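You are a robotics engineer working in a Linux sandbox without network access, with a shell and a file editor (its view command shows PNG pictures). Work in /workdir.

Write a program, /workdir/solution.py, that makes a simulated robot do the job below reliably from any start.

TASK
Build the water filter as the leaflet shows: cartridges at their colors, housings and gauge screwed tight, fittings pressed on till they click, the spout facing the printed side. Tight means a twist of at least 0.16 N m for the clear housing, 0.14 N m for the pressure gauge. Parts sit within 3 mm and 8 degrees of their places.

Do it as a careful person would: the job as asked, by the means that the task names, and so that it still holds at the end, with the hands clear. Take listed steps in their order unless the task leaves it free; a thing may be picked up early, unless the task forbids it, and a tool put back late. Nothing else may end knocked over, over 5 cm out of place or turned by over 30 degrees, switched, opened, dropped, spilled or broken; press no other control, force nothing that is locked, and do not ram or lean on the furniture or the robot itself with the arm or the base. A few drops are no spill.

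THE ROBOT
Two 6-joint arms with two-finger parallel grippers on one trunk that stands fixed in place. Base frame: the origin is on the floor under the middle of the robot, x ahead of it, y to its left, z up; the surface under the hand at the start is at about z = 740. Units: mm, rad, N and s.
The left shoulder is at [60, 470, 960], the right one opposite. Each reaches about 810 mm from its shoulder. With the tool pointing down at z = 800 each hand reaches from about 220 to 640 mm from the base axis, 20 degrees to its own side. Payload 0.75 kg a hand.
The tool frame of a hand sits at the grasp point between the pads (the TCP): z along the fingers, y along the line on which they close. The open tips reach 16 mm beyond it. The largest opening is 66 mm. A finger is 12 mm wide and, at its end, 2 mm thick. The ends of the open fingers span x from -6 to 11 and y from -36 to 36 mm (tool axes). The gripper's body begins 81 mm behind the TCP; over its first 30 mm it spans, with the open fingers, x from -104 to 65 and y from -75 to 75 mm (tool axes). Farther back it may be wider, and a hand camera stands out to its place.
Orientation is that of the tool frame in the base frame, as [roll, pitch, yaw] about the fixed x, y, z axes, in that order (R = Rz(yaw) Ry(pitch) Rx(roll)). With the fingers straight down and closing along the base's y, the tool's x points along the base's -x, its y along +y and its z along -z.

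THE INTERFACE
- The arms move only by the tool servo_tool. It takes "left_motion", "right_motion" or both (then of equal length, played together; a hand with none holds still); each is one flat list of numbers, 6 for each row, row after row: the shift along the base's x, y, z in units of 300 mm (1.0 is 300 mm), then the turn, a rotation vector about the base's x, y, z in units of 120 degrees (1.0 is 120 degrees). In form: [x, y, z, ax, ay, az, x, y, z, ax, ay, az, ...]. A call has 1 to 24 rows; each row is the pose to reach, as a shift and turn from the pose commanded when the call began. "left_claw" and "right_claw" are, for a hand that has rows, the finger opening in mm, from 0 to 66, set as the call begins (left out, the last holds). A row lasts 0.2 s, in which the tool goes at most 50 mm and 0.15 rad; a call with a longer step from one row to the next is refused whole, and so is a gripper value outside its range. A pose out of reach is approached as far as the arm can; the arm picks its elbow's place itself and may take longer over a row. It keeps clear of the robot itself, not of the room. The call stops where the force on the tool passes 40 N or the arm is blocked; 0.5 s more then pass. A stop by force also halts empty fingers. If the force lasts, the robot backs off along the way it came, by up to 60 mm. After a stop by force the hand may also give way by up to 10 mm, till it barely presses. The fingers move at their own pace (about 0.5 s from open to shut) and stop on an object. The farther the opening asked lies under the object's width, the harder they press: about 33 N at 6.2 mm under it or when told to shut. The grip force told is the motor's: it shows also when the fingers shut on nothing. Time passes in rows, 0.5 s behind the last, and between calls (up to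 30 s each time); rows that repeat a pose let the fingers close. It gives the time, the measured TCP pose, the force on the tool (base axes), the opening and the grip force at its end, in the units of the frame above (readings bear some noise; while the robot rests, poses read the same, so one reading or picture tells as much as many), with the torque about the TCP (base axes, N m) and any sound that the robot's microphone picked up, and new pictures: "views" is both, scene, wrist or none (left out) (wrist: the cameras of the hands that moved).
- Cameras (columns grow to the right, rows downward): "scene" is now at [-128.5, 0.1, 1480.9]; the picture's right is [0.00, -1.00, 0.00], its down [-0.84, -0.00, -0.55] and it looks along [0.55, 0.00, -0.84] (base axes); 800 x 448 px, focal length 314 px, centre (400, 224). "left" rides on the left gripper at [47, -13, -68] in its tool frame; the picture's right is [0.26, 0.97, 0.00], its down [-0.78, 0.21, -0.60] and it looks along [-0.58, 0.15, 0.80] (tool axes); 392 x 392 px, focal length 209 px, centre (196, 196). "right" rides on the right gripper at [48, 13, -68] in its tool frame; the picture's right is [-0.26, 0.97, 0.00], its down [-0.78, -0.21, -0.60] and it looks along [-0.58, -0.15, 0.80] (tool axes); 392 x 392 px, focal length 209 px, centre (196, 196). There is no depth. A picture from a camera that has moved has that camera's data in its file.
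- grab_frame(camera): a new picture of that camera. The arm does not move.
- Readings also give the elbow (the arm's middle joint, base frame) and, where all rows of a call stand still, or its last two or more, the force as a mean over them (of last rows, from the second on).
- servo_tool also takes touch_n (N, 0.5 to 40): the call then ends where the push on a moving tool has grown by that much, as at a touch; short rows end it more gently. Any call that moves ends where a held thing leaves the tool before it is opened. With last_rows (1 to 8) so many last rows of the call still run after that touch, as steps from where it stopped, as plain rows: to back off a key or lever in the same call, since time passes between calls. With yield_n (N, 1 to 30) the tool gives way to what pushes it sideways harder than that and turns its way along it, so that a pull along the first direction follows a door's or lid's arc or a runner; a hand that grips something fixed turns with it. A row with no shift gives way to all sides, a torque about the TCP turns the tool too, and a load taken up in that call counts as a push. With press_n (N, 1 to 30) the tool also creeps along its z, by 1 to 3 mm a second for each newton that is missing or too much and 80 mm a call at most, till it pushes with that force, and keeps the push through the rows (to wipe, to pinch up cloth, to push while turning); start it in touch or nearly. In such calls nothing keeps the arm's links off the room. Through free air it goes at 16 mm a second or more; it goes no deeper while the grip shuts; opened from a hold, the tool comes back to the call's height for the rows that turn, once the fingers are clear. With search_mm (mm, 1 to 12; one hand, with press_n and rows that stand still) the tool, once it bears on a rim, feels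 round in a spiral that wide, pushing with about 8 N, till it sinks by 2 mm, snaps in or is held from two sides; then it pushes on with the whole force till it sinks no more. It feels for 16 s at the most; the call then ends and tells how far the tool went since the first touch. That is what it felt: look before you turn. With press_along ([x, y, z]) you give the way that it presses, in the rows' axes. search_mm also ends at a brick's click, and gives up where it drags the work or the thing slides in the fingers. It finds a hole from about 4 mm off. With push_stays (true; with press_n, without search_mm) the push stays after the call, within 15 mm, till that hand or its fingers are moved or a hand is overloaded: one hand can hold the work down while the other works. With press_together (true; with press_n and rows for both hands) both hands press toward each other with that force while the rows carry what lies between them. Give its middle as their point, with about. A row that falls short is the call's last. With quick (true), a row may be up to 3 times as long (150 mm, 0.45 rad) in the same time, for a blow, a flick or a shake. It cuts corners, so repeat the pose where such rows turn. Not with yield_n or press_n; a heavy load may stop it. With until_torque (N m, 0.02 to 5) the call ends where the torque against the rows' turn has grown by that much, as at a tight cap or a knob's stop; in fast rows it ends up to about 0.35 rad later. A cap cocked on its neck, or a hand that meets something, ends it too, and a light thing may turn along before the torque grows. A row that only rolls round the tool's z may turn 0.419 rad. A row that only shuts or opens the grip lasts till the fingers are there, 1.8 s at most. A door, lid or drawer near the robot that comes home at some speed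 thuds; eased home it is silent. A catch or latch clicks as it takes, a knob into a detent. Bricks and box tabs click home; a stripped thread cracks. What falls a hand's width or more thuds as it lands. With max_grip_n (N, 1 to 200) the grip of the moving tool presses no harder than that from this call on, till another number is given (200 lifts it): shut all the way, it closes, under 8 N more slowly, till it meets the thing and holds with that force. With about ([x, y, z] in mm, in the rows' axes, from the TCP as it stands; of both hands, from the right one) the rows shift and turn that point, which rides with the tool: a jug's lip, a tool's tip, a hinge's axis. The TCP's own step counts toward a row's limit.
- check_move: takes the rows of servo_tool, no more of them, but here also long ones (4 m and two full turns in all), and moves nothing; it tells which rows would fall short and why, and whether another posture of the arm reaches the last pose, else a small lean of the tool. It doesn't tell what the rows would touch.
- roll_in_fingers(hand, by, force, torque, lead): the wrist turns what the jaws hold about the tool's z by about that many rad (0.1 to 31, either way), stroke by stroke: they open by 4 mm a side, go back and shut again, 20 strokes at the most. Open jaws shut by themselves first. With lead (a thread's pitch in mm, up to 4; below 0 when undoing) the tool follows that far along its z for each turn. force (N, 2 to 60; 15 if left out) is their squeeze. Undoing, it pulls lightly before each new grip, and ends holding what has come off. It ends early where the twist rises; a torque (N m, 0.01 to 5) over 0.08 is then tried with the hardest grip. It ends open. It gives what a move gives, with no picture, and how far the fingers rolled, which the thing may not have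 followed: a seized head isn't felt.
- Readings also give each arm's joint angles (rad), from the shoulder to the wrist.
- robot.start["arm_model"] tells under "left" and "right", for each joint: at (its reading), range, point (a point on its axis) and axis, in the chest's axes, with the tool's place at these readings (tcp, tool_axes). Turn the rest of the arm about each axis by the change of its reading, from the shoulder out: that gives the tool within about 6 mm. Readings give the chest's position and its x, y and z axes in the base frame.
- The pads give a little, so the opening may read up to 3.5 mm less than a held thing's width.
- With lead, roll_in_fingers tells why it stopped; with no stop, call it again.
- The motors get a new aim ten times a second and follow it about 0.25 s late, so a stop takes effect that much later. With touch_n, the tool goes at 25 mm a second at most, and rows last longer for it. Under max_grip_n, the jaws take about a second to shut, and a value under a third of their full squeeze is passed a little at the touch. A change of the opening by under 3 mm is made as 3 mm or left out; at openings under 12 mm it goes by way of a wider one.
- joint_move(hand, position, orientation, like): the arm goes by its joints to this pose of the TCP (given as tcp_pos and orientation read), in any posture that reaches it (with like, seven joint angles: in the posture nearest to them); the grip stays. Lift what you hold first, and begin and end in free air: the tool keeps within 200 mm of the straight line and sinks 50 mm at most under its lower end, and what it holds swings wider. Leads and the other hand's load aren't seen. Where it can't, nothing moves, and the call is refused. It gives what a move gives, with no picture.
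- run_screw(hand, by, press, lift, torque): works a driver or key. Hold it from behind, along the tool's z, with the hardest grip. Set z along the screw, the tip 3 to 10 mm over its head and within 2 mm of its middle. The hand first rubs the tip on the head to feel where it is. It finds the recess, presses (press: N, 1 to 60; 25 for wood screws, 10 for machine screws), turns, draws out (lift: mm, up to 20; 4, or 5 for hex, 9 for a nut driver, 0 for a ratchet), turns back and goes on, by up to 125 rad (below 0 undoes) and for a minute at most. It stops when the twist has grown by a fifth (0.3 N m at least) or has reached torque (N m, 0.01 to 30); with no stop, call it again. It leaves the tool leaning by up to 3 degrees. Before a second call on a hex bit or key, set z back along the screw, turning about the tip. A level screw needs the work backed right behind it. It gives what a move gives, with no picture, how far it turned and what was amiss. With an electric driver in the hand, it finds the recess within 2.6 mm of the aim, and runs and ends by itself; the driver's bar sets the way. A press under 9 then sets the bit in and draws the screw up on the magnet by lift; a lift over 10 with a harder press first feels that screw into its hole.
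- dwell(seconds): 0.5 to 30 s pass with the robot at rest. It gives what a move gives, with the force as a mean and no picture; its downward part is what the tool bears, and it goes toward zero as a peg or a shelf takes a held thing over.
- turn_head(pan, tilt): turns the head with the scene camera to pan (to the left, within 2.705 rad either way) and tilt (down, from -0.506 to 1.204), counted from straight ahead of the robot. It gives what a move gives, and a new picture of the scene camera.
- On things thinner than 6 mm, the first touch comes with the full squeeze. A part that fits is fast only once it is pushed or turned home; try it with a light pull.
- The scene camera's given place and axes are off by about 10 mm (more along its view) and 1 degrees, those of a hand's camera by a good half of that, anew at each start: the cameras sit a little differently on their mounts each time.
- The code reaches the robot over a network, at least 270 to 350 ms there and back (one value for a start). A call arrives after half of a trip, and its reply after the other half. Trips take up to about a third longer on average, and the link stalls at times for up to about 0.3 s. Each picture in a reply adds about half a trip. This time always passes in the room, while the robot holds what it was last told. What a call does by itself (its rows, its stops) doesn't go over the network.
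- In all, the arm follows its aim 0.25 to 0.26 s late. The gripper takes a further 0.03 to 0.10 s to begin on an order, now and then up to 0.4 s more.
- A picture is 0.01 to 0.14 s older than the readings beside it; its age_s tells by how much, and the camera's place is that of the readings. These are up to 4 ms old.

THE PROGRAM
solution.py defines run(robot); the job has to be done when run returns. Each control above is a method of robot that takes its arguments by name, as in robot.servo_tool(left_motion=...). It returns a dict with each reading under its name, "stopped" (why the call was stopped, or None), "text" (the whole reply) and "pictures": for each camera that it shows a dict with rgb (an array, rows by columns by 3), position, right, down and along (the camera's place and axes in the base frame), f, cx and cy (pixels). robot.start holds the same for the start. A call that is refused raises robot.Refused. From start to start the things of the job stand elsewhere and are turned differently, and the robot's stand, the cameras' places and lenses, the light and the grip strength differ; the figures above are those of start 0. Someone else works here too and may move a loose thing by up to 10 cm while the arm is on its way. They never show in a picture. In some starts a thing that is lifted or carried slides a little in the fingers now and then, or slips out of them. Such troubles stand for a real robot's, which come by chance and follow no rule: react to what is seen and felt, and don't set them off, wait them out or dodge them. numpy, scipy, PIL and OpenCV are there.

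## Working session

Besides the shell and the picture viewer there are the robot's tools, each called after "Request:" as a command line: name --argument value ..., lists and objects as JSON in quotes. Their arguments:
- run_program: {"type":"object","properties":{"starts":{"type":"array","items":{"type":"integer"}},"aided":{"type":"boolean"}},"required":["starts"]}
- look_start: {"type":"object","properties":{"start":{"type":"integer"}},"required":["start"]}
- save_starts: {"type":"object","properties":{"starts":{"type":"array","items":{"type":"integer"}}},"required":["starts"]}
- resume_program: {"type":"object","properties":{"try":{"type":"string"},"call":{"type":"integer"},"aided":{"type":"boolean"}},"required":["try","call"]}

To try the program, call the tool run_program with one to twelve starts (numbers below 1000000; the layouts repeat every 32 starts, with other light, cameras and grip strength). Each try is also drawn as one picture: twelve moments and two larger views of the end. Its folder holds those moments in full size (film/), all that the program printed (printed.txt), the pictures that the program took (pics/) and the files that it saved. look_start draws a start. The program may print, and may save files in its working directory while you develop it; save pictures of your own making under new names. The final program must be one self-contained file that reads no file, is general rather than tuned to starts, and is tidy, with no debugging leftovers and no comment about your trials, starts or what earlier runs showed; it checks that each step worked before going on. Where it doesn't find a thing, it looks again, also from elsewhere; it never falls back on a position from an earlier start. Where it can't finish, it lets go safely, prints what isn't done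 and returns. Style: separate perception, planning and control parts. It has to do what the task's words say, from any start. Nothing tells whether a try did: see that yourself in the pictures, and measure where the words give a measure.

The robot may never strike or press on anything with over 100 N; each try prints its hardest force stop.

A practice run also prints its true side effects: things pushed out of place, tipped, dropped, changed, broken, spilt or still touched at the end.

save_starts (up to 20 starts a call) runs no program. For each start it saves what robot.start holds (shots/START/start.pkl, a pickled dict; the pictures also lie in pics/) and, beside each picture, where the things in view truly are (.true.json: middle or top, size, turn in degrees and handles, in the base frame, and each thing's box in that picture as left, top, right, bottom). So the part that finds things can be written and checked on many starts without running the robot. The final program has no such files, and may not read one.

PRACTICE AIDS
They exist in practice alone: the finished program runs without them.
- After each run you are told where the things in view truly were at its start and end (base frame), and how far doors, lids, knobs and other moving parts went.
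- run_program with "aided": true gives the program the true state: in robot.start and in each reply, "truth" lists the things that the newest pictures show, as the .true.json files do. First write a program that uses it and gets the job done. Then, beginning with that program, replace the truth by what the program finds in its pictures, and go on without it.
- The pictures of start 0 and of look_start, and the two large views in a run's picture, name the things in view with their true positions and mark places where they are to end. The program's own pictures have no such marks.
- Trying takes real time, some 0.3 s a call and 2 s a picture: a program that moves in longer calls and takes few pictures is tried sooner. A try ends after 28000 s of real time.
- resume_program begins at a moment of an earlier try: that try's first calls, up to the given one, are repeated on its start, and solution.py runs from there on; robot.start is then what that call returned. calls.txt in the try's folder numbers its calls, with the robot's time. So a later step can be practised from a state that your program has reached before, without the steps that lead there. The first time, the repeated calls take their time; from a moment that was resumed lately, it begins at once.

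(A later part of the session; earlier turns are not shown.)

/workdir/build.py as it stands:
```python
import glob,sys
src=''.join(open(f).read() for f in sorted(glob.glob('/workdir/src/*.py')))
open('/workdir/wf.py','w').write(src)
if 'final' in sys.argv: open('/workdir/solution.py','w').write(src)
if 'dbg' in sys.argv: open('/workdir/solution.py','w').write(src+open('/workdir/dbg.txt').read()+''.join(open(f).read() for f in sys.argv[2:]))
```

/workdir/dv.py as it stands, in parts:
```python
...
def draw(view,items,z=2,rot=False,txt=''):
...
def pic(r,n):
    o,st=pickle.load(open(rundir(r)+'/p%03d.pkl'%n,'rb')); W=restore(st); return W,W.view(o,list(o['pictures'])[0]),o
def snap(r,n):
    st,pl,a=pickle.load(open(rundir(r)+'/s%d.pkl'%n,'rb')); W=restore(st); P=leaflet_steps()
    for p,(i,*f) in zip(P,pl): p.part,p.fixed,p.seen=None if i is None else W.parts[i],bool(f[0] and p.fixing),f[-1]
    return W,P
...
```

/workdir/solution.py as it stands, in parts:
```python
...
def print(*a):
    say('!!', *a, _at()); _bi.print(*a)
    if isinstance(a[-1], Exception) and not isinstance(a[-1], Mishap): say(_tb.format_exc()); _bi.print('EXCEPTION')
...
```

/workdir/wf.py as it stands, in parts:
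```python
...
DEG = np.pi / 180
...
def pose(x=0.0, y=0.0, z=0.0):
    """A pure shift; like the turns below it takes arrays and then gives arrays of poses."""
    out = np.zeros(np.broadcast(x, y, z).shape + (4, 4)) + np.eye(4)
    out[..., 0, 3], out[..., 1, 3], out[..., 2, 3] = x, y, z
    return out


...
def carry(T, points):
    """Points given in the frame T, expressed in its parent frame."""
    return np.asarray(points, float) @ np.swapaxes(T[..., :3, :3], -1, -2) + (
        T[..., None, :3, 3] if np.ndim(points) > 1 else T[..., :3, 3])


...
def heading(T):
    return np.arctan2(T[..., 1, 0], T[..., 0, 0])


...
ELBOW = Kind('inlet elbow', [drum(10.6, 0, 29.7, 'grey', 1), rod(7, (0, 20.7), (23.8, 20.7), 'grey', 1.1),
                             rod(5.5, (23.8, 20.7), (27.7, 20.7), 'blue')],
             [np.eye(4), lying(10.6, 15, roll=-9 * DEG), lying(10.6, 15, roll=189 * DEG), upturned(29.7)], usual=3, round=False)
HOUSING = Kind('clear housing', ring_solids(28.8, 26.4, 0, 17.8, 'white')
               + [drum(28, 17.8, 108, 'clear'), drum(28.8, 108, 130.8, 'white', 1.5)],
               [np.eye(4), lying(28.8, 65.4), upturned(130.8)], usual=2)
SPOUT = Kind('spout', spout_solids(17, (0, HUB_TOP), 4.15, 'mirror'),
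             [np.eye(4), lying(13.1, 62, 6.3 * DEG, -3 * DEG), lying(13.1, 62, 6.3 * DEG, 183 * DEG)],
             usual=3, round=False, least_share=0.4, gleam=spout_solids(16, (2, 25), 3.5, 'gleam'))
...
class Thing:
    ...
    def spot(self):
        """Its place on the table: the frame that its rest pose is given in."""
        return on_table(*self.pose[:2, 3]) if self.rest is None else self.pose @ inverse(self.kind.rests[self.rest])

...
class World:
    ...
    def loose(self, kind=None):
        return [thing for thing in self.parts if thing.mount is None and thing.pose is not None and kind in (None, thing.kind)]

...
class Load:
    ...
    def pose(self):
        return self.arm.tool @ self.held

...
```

```bash
cd /workdir && sed -n 360,430p runs/042_start43/t.txt | cut -c1-170; cat > t80.py <<'E'
from dv import *
W,P=snap('042_start43',1255)
W2,v,o=pic('042_start43',163)
t=[t for t in W2.loose(HOUSING)][0]
print(t.rest,t.spot[:3,3],heading(t.spot)/DEG,carry(t.pose,[(0,0,0),(0,0,130)]), W2.table.pose[:2,3],heading(W2.table.pose)/DEG)
W3,v3,o3=pic('042_start43',161)
cv2.imwrite('v/a.png',draw(v3,[(t.kind.solids,t.pose,[])],1.5))
E
python3 t80.py
```

```text
    base p137 share 0.99 n205 moved [-1.2 -0.7 -0.1] est-true [ 1.7 -0.8] 0.2
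    measure p137 clear housing ok share 0.92 n118 [ 0.5 -0.3  0.2  0.  -0.  -0. ] est-true [-0.5 -0.5 -0.4] tilt 0/0
    sits True [1040 p137 2775s]
STEP clear housing of stage 2    [1040 p137 2775s]
    base p138 share 0.99 n143 moved [0.1 0.2 0. ] est-true [ 2.  -0.8] 0.3
    refine p139 clear housing r2 ok share 0.83 n180 [ 561.2 -136.6] rest 1 est-true [-0.5 -0.8 -0.2] tilt 90/90
  pick clear housing right cost 5.2 grasp 32 w 56.5 lean 30>60 to [295. -60.] rest 0 [1045 p139 2795s]
    refine p140 clear housing r5 ok share 0.89 n227 [ 561.1 -136.5] rest 1 est-true [-0.6 -0.8 -0.2] tilt 90/90
    glide left 0.2 [-0.3 -0.2 -0.2  0.   0.   0.1] F -0.4 [1055 p140 2806s]
    gripped w 54.9 err [ 0.5  0.2  0.9  0.3 -0.2 -0.1] q [ 29.  42.  86.  27.  26. -41.] [1056 p140 2808s]
      STOP stopped in row 8 (right hand): the held thing left the tool; the commanded pose is now the
!! Mishap: stopped in row 8 (right hand): the held thing left the tool; the commanded pose is now the measured one [1058 p140 2811s]
STEP clear housing of stage 2    [1063 p140 2817s]
    base p141 share 0.99 n143 moved [0.  0.1 0. ] est-true [ 2.  -0.8] 0.3
    discover p141 [('clear housing', [565.0, -140.0])]
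    refine p143 clear housing r25 ok share 0.83 n95 [ 565.3 -139.5] rest 1 est-true [-0.4 -0.7 -0.2] tilt 90/90
    identify clear housing True 1 [1070 p143 2834s]
    refine p144 clear housing r2 ok share 0.85 n122 [ 564.5 -139.7] rest 1 est-true [-1.2 -0.9 -0.2] tilt 90/90
  pick clear housing right cost 5.9 grasp 6 w 57.6 lean 30>60 to [295. -60.] rest 0 [1072 p144 2849s]
    refine p145 clear housing r5 ok share 0.89 n170 [ 564.9 -139. ] rest 1 est-true [-0.8 -0.2 -0.2] tilt 90/90
    glide left -0.2 [-0.5  0.9  0.2  0.3  0.   0.1] F -1.4 [1080 p145 2859s]
    gripped w 55.3 err [ 0.4 -1.4  0.6  0.2 -0.1  0.3] q [ 27.  39.  93.  31.  22. -45.] [1082 p145 2861s]
    held p146 clear housing share 0.84 n144 [-1.8 -0.8 -1.  -0.3 -0.1 -0.1] est-true [-1.   0.5 -1.1] tilt 1/0
    glide left 1.3 [-0.3 -0.4 -1.3 -0.3 -0.3 -0.3] F 3.3 [1090 p146 2881s]
STEP clear housing of stage 2    [1093 p146 2884s]
    base p147 share 0.99 n143 moved [0. 0. 0.] est-true [ 2.1 -0.8] 0.3
    refine p148 clear housing r5 ok share 0.89 n162 [295.7 -60.4] rest 0 est-true [ 0.  -0.6  0.4] tilt 0/0
  pick clear housing left cost 1.0 grasp 12 w 57.6 lean 0>0 to [409.  177.8] rest None [1099 p148 2901s]
    refine p149 clear housing r5 ok share 0.97 n144 [295.3 -60.5] rest 0 est-true [-0.4 -0.8  0.4] tilt 0/0
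    glide left -0.8 [ 0.1 -0.6  0.8 -0.2 -0.   0.1] F -5.5 [1103 p149 2905s]
    gripped w 55.3 err [-0.4 -0.4 -2.4 -0.2  0.1 -0. ] q [-65.  54.  39.  -1.  89. 141.] [1104 p149 2906s]
    base p150 share 1.00 n212 moved [-0.2  0.  -0. ] est-true [ 2.  -0.7] 0.3
    held p150 clear housing share 0.88 n154 [-0.6  0.7  2.3  0.2  0.  -0. ] est-true [-0.3 -0.1 -0.4] tilt 0/0
    enter left 0.1 [ 1.4  0.5  3.9 -0.2 -0.6 -0.1] F -0.2 q [-39.  21.  71.  -2.  90. -35.] [1112 p150 2920s]
    glide left 0.4 [-1.4 -0.2 -0.4  0.   0.  -0.3] F 0.7 [1136 p150 2974s]
    base p151 share 0.95 n253 moved [ 0.4 -0.1  0. ] est-true [ 2.1 -1.1] 0.3
    held p151 clear housing share 0.91 n190 [-0.  -0.2  0.4 -0.1 -0.  -0.1] est-true [ 0.3 -0.2  0.1] tilt 0/0
STEP clear housing of stage 2 part   [1140 p151 2988s]
    base p152 share 1.00 n260 moved [-0.1 -0.2  0. ] est-true [ 1.9 -1.1] 0.3
    measure p152 clear housing ok share 0.96 n113 [-0.   0.5 -1.   0.2 -0.1  0. ] est-true [ 0.2 -0.2 -1.1] tilt 0/0
    sits True [1141 p152 2989s]
STEP clear housing of stage 2 part seen  [1141 p152 2989s]
    base p153 share 0.99 n209 moved [-0.1  0.4 -0. ] est-true [ 2.2 -0.8] 0.3
      STOP stopped in row 7 (left hand): the torque grew by the amount asked; the commanded pose is n
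    tighten True tw 0.43 M 0.62 turn 11.7 total 2.96 [1219 p153 3460s]
STEP clear housing of stage 2 part  fixed [1221 p153 3465s]
    base p154 share 1.00 n173 moved [ 0.3  0.  -0. ] est-true [ 2.3 -1.1] 0.3
    measure p154 clear housing ok share 0.96 n128 [ 0.  -0.4 -0.3 -0.   0.  -0. ] est-true [-0.3 -0.5 -0.9] tilt 0/0
    sits True [1222 p154 3467s]
STEP clear housing of stage 3    [1222 p154 3467s]
    base p155 share 0.99 n142 moved [-0.2 -0.  -0. ] est-true [ 2.2 -0.9] 0.3
    refine p156 clear housing r2 ok share 0.82 n152 [ 681.9 -376.9] rest 1 est-true [-2.4 -1.8  0.8] tilt 90/90
  pick clear housing right cost 8.0 grasp 75 w 56.5 lean 36>70 to [295. -60.] rest 0 [1227 p156 3483s]
    refine p157 clear housing r5 ok share 0.73 n158 [ 681.9 -377.1] rest 1 est-true [-2.4 -2.   0.8] tilt 90/90
    glide left -0.6 [-0.6  0.8  0.6  0.1  0.   0. ] F -1.1 [1234 p157 3494s]
    gripped w 54.9 err [-0.  -0.3  1.   0.1  0.   0.2] q [ 19.  66.  42. -35.  67. -34.] [1236 p157 3496s]
      STOP stopped in row 9 (right hand): the held thing left the tool; the commanded pose is now the
!! Mishap: stopped in row 9 (right hand): the held thing left the tool; the commanded pose is now the measured one [1238 p157 3501s]
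STEP clear housing of stage 3    [1243 p157 3508s]
    base p158 share 0.99 n143 moved [-0. -0. -0.] est-true [ 2.2 -0.8] 0.3
    discover p158 [('clear housing', [812.0, -505.0])]
    refine p160 clear housing r25 ok share 0.96 n77 [ 810.  -502.4] rest 1 est-true [-2.3 -1.3 -0.2] tilt 90/90
    identify clear housing True 1 [1249 p160 3524s]
!! Mishap: no hand can take the clear housing [1249 p160 3525s]
STEP clear housing of stage 3    [1255 p160 3534s]
    base p161 share 0.99 n143 moved [-0. -0.  0.] est-true [ 2.1 -0.8] 0.3
    refine p163 clear housing r25 ok share 0.93 n81 [ 809.9 -502.3] rest 1 est-true [-2.4 -1.2 -0.2] tilt 90/90
    identify clear housing True 1 [1261 p163 3547s]
!! Mishap: no hand can take the clear housing [1261 p163 3548s]
STEP clear housing of stage 3    [1267 p163 3558s]
    base p164 share 0.99 n143 moved [-0. -0. -0.] est-true [ 2.1 -0.8] 0.3
1 [ 810.02 -502.35  740.  ] 67.379431670884 [[ 784.87 -562.72  768.8 ]
 [ 834.87 -442.72  768.8 ]] [569.13   1.2 ] -0.33269849350416286
```

View /workdir/v/a.png

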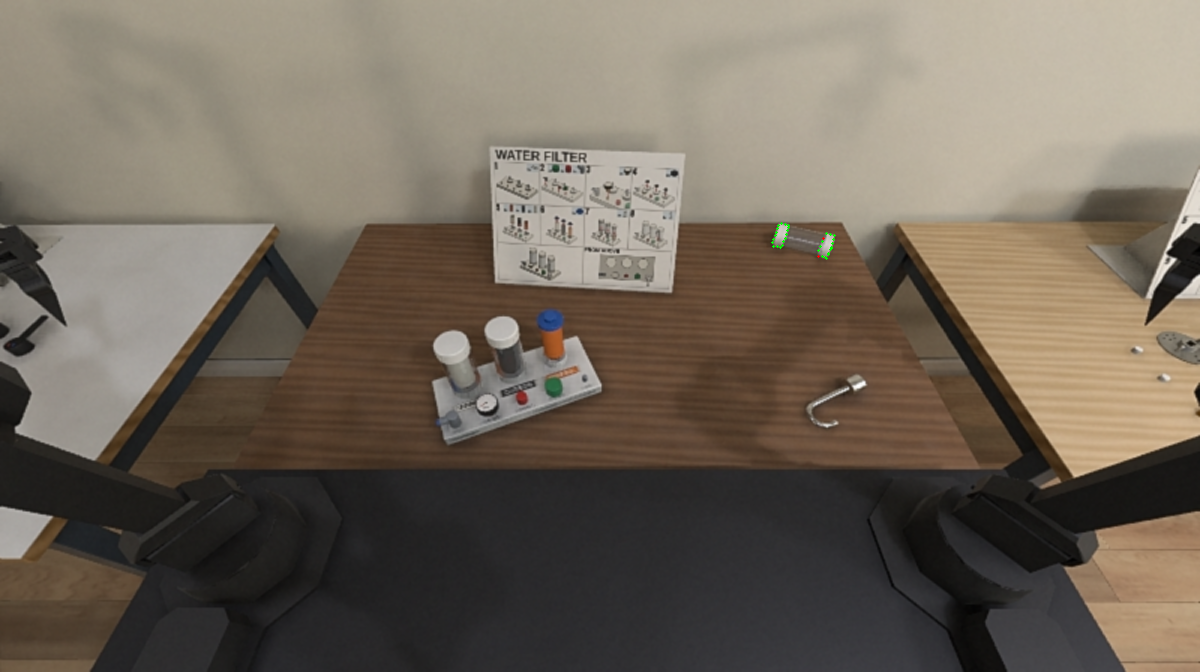

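```bash
cd /workdir && grep -B22 "does not go on" runs/042_start32/t.txt | cut -c1-150; echo ======; grep -B24 "does not go on" runs/042_start48/t.txt | cut -c1-150; echo =====; grep -B8 -A3 "a pose is out" runs/042_start35/t.txt | cut -c1-190; echo ====; grep -B6 -A4 "base is not where" runs/042_start40/t.txt | cut -c1-150; cat > x_only.py <<'E'

ONLY = [ELBOW, SPOUT]
def SETUP(job):
    adv = job.advance
    job.advance = lambda place: place.kind not in ONLY or adv(place)
E
python3 build.py dbg x_only.py
```

```text
    held p107 black cartridge FAIL 
    enter left 6.9 [-1.   0.9 -2.9  0.1  0.1 -0.1] F 7.9 q [-44.  24.  90.   2.  59.   6.] [707 p107 1712s]
    base p108 share 0.99 n259 moved [-0.  -0.3  0. ] est-true [ 8.3 -2.5] -0.3
    held p108 black cartridge FAIL 
    enter left 7.1 [-1.7  1.6 -3.1  0.   0.3 -0. ] F 6.6 q [-44.  24.  89.   2.  59.   6.] [727 p108 1763s]
    base p109 share 0.99 n260 moved [-0.2  0.1 -0.1] est-true [ 8.4 -2.3] -0.4
    held p109 black cartridge FAIL 
    enter left 7.0 [-1.9  1.7 -3.   0.1  0.4 -0.1] F 6.8 q [-44.  24.  90.   2.  59.   6.] [742 p109 1803s]
    base p110 share 0.99 n259 moved [ 0.3 -0.1  0. ] est-true [ 8.4 -2.6] -0.4
    held p110 black cartridge FAIL 
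    enter left 7.2 [-2.   1.9 -3.2  0.4  0.4 -0.3] F 6.1 q [-44.  24.  90.   2.  59.   6.] [752 p110 1830s]
    base p111 share 1.00 n264 moved [-0.3  0.3  0. ] est-true [ 8.6 -2.3] -0.4
    held p111 black cartridge FAIL 
    enter left 6.7 [-1.8  2.1 -2.7  0.3  0.3  0.1] F 8.0 q [-44.  24.  90.   1.  59.   7.] [764 p111 1863s]
    base p112 share 0.99 n258 moved [ 0.4 -0.1  0.1] est-true [ 8.6 -2.6] -0.3
    held p112 black cartridge FAIL 
    enter left 6.8 [-2.4  1.7 -2.8  0.4  0.5  0.1] F 6.9 q [-44.  24.  90.   2.  58.   6.] [785 p112 1927s]
    base p113 share 0.99 n259 moved [-0.2 -0.2 -0.1] est-true [ 8.3 -2.5] -0.4
    held p113 black cartridge FAIL 
    enter left 7.1 [-1.   1.  -3.1  0.2  0.  -0.5] F 9.3 q [-44.  24.  89.   2.  59.   6.] [795 p113 1958s]
    held p114 black cartridge share 0.55 n66 [ -4.    0.1 -10.8  -0.    4.9   0.6] est-true [ 1.   0.7 14.1] tilt 1/4
    glide left 15.6 [ -4.3   0.4 -15.6   0.2   1.2   0.1] F 17.7 [804 p114 1983s]
!! Mishap: the black cartridge of stage 2 does not go on [807 p114 1987s]
======
    measure p108 white cartridge FAIL share 0.00 n0 [-0. -0.  0.  0.  0.  0.] est-true [-0.7 -0.4  0. ] tilt 0/0
    enter left 4.5 [-2.1  0.1 -0.5  0.2  0.1  0.2] F 7.0 q [-34.  10. 108.  -1.  63.  -2.] [714 p108 1725s]
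    base p109 share 0.98 n130 moved [-0.4  0.3  0. ] est-true [3.  2.8] 0.7
    held p109 blue cap share 0.91 n91 [-0.   0.  -0.1  0.1 -0.   0. ] est-true [-1.2 -0.1  0.3] tilt 1/0
    measure p109 white cartridge FAIL share 0.00 n0 [0. 0. 0. 0. 0. 0.] est-true [-0.7 -0.4  0. ] tilt 0/0
    enter left 4.1 [-1.9  1.3 -0.1  0.1  0.3  0.1] F 7.0 q [-34.  10. 108.  -1.  63.  -2.] [732 p109 1755s]
    base p110 share 0.98 n131 moved [ 0.1 -0.6 -0.1] est-true [2.5 2.5] 0.7
    held p110 blue cap share 0.90 n90 [-0.   0.  -0.1  0.1  0.  -0. ] est-true [-0.4 -0.4  0.6] tilt 1/0
    measure p110 white cartridge FAIL share 0.00 n0 [ 0.  0.  0.  0.  0. -0.] est-true [-0.6 -0.4  0. ] tilt 0/0
    enter left 4.4 [-1.   1.1 -0.4  0.1  0.3  0.2] F 5.2 q [-34.  10. 108.  -1.  63.  -2.] [745 p110 1777s]
    base p111 share 0.99 n131 moved [0.3 0.4 0. ] est-true [3.1 2.4] 0.7
    held p111 blue cap share 0.92 n92 [ 0.   0.  -0.1  0.1  0.  -0. ] est-true [-1.1 -0.3 -0.3] tilt 1/1
    measure p111 white cartridge FAIL share 0.00 n0 [0. 0. 0. 0. 0. 0.] est-true [-0.7 -0.4  0. ] tilt 0/0
    enter left 3.8 [-1.4  0.5  0.2  0.2  0.1 -0. ] F 5.5 q [-34.  10. 108.  -1.  63.  -2.] [766 p111 1806s]
    base p112 share 0.96 n128 moved [-0.1 -0.2 -0.1] est-true [2.8 2.4] 0.6
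    held p112 blue cap share 0.91 n91 [-0.   0.  -0.1  0.1 -0.   0. ] est-true [-0.9 -0.2  0.7] tilt 1/0
    measure p112 white cartridge FAIL share 0.00 n0 [0. 0. 0. 0. 0. 0.] est-true [-0.5 -0.3  0. ] tilt 0/0
    enter left 4.3 [-0.9  0.9 -0.3 -0.2  0.1  0.1] F 5.2 q [-34.  10. 108.  -1.  63.  -2.] [775 p112 1821s]
    base p113 share 0.99 n131 moved [-0.   0.1  0. ] est-true [2.9 2.5] 0.6
    held p113 blue cap share 0.95 n95 [ 0.   0.   0.   0.1 -0.   0.1] est-true [-0.8 -0.1  0.5] tilt 1/0
    measure p113 white cartridge FAIL share 0.00 n0 [0. 0. 0. 0. 0. 0.] est-true [-0.6 -0.3  0. ] tilt 0/0
    enter left 4.3 [-1.1  0.  -0.3  0.1  0.4  0.1] F 4.1 q [-34.  10. 108.  -1.  63.  -2.] [790 p113 1845s]
    held p114 blue cap share 1.00 n101 [-0.3 -0.1  0.5  0.1  0.   0.1] est-true [-1.6  1.   1.7] tilt 2/0
    glide left 4.5 [-1.3 -0.4 -4.5  0.   0.3 -0.1] F 3.1 [797 p114 1861s]
!! Mishap: the blue cap of stage 1 does not go on [800 p114 1866s]
=====
  pick clear housing right cost 1.2 grasp 14 w 57.6 lean 20>20 to [284.   93.9] rest None [1298 p151 3538s]
    refine p152 clear housing r5 ok share 0.97 n210 [ 475.8 -584.8] rest 0 est-true [-0.1  0.2  0.4] tilt 0/0
    glide left -1.3 [ 1.1 -0.   1.3 -0.  -0.5  0.1] F -0.9 [1305 p152 3546s]
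    gripped w 55.2 err [-0.2  0.8  0.  -0.1 -0.1 -0.2] q [-15.  13. 114.  -0.  33.  -2.] [1309 p152 3549s]
    base p153 share 1.00 n93 moved [-0.2  0.3 -0.1] est-true [ 1.2 -0.3] 0.2
    held p153 clear housing share 0.90 n212 [ 4.9 -0.  -9.6 -0.  -2.3  0.1] est-true [ 0.9  0.4 -0.1] tilt 2/2
    held p154 clear housing share 0.97 n240 [-0.   0.2 -0.1  0.1  0.  -0.2] est-true [ 1.1  0.3 -0.2] tilt 0/0
    glide left 1.7 [-0.3  0.4 -1.7 -0.1  0.1 -0. ] F 5.9 [1319 p154 3580s]
!! Mishap: a pose is out of reach [1322 p154 3585s]
STEP clear housing of stage 3    [1327 p154 3591s]
    base p155 share 0.99 n87 moved [ 0.1 -0.2  0.1] est-true [ 1.4 -0.1] 0.3
    refine p156 clear housing r5 ok share 0.91 n155 [ 460.8 -240.5] rest 0 est-true [ 0.6 -0.2  0.4] tilt 0/0
====
    held p161 spout share 0.83 n202 [ 0.2  0.2 -0.1  0.1 -0.2 -0.1] est-true [-15.9   7.   -0. ] tilt 0/0 Tyaw 2
    enter left -1.8 [ 1.   1.   5.8  0.8 -0.6 -0.5] F 1.0 q [-23.  57.  66. -55.  77. 126.] [1462 p161 4109s]
    glide left -0.6 [ 1.1  0.6  0.6 -0.1 -0.2 -0.1] F 1.2 [1464 p161 4121s]
    base p162 FAIL share 0.70 n101 moved [0. 0. 0.] est-true [-5.1 -3.6] -0.3
    held p163 spout share 0.80 n220 [ 0.1  0.7 -0.9  4.8  0.1  0. ] est-true [  0.9 -16.5  -4. ] tilt 99/101 Tyaw -78
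    glide left 0.5 [ 1.1 -0.4 -0.5 -0.   0.6 -0.2] F 0.6 [1473 p163 4359s]
!! Mishap: the base is not where it was [1476 p163 4362s]
STEP spout    [1481 p163 4368s]
    base p164 share 0.98 n104 moved [0.1 1.1 0.4] est-true [-5.9 -3.9] -0.9
    refine p165 spout r5 ok share 0.70 n169 [430.7 437.3] rest 1 est-true [  1.2 -16.1   0.6] tilt 96/96 Tyaw -49
  pick spout left cost 7.9 grasp 23 w 34 lean 41>55 to [464.5 114.9] rest None [1484 p165 4377s]
```

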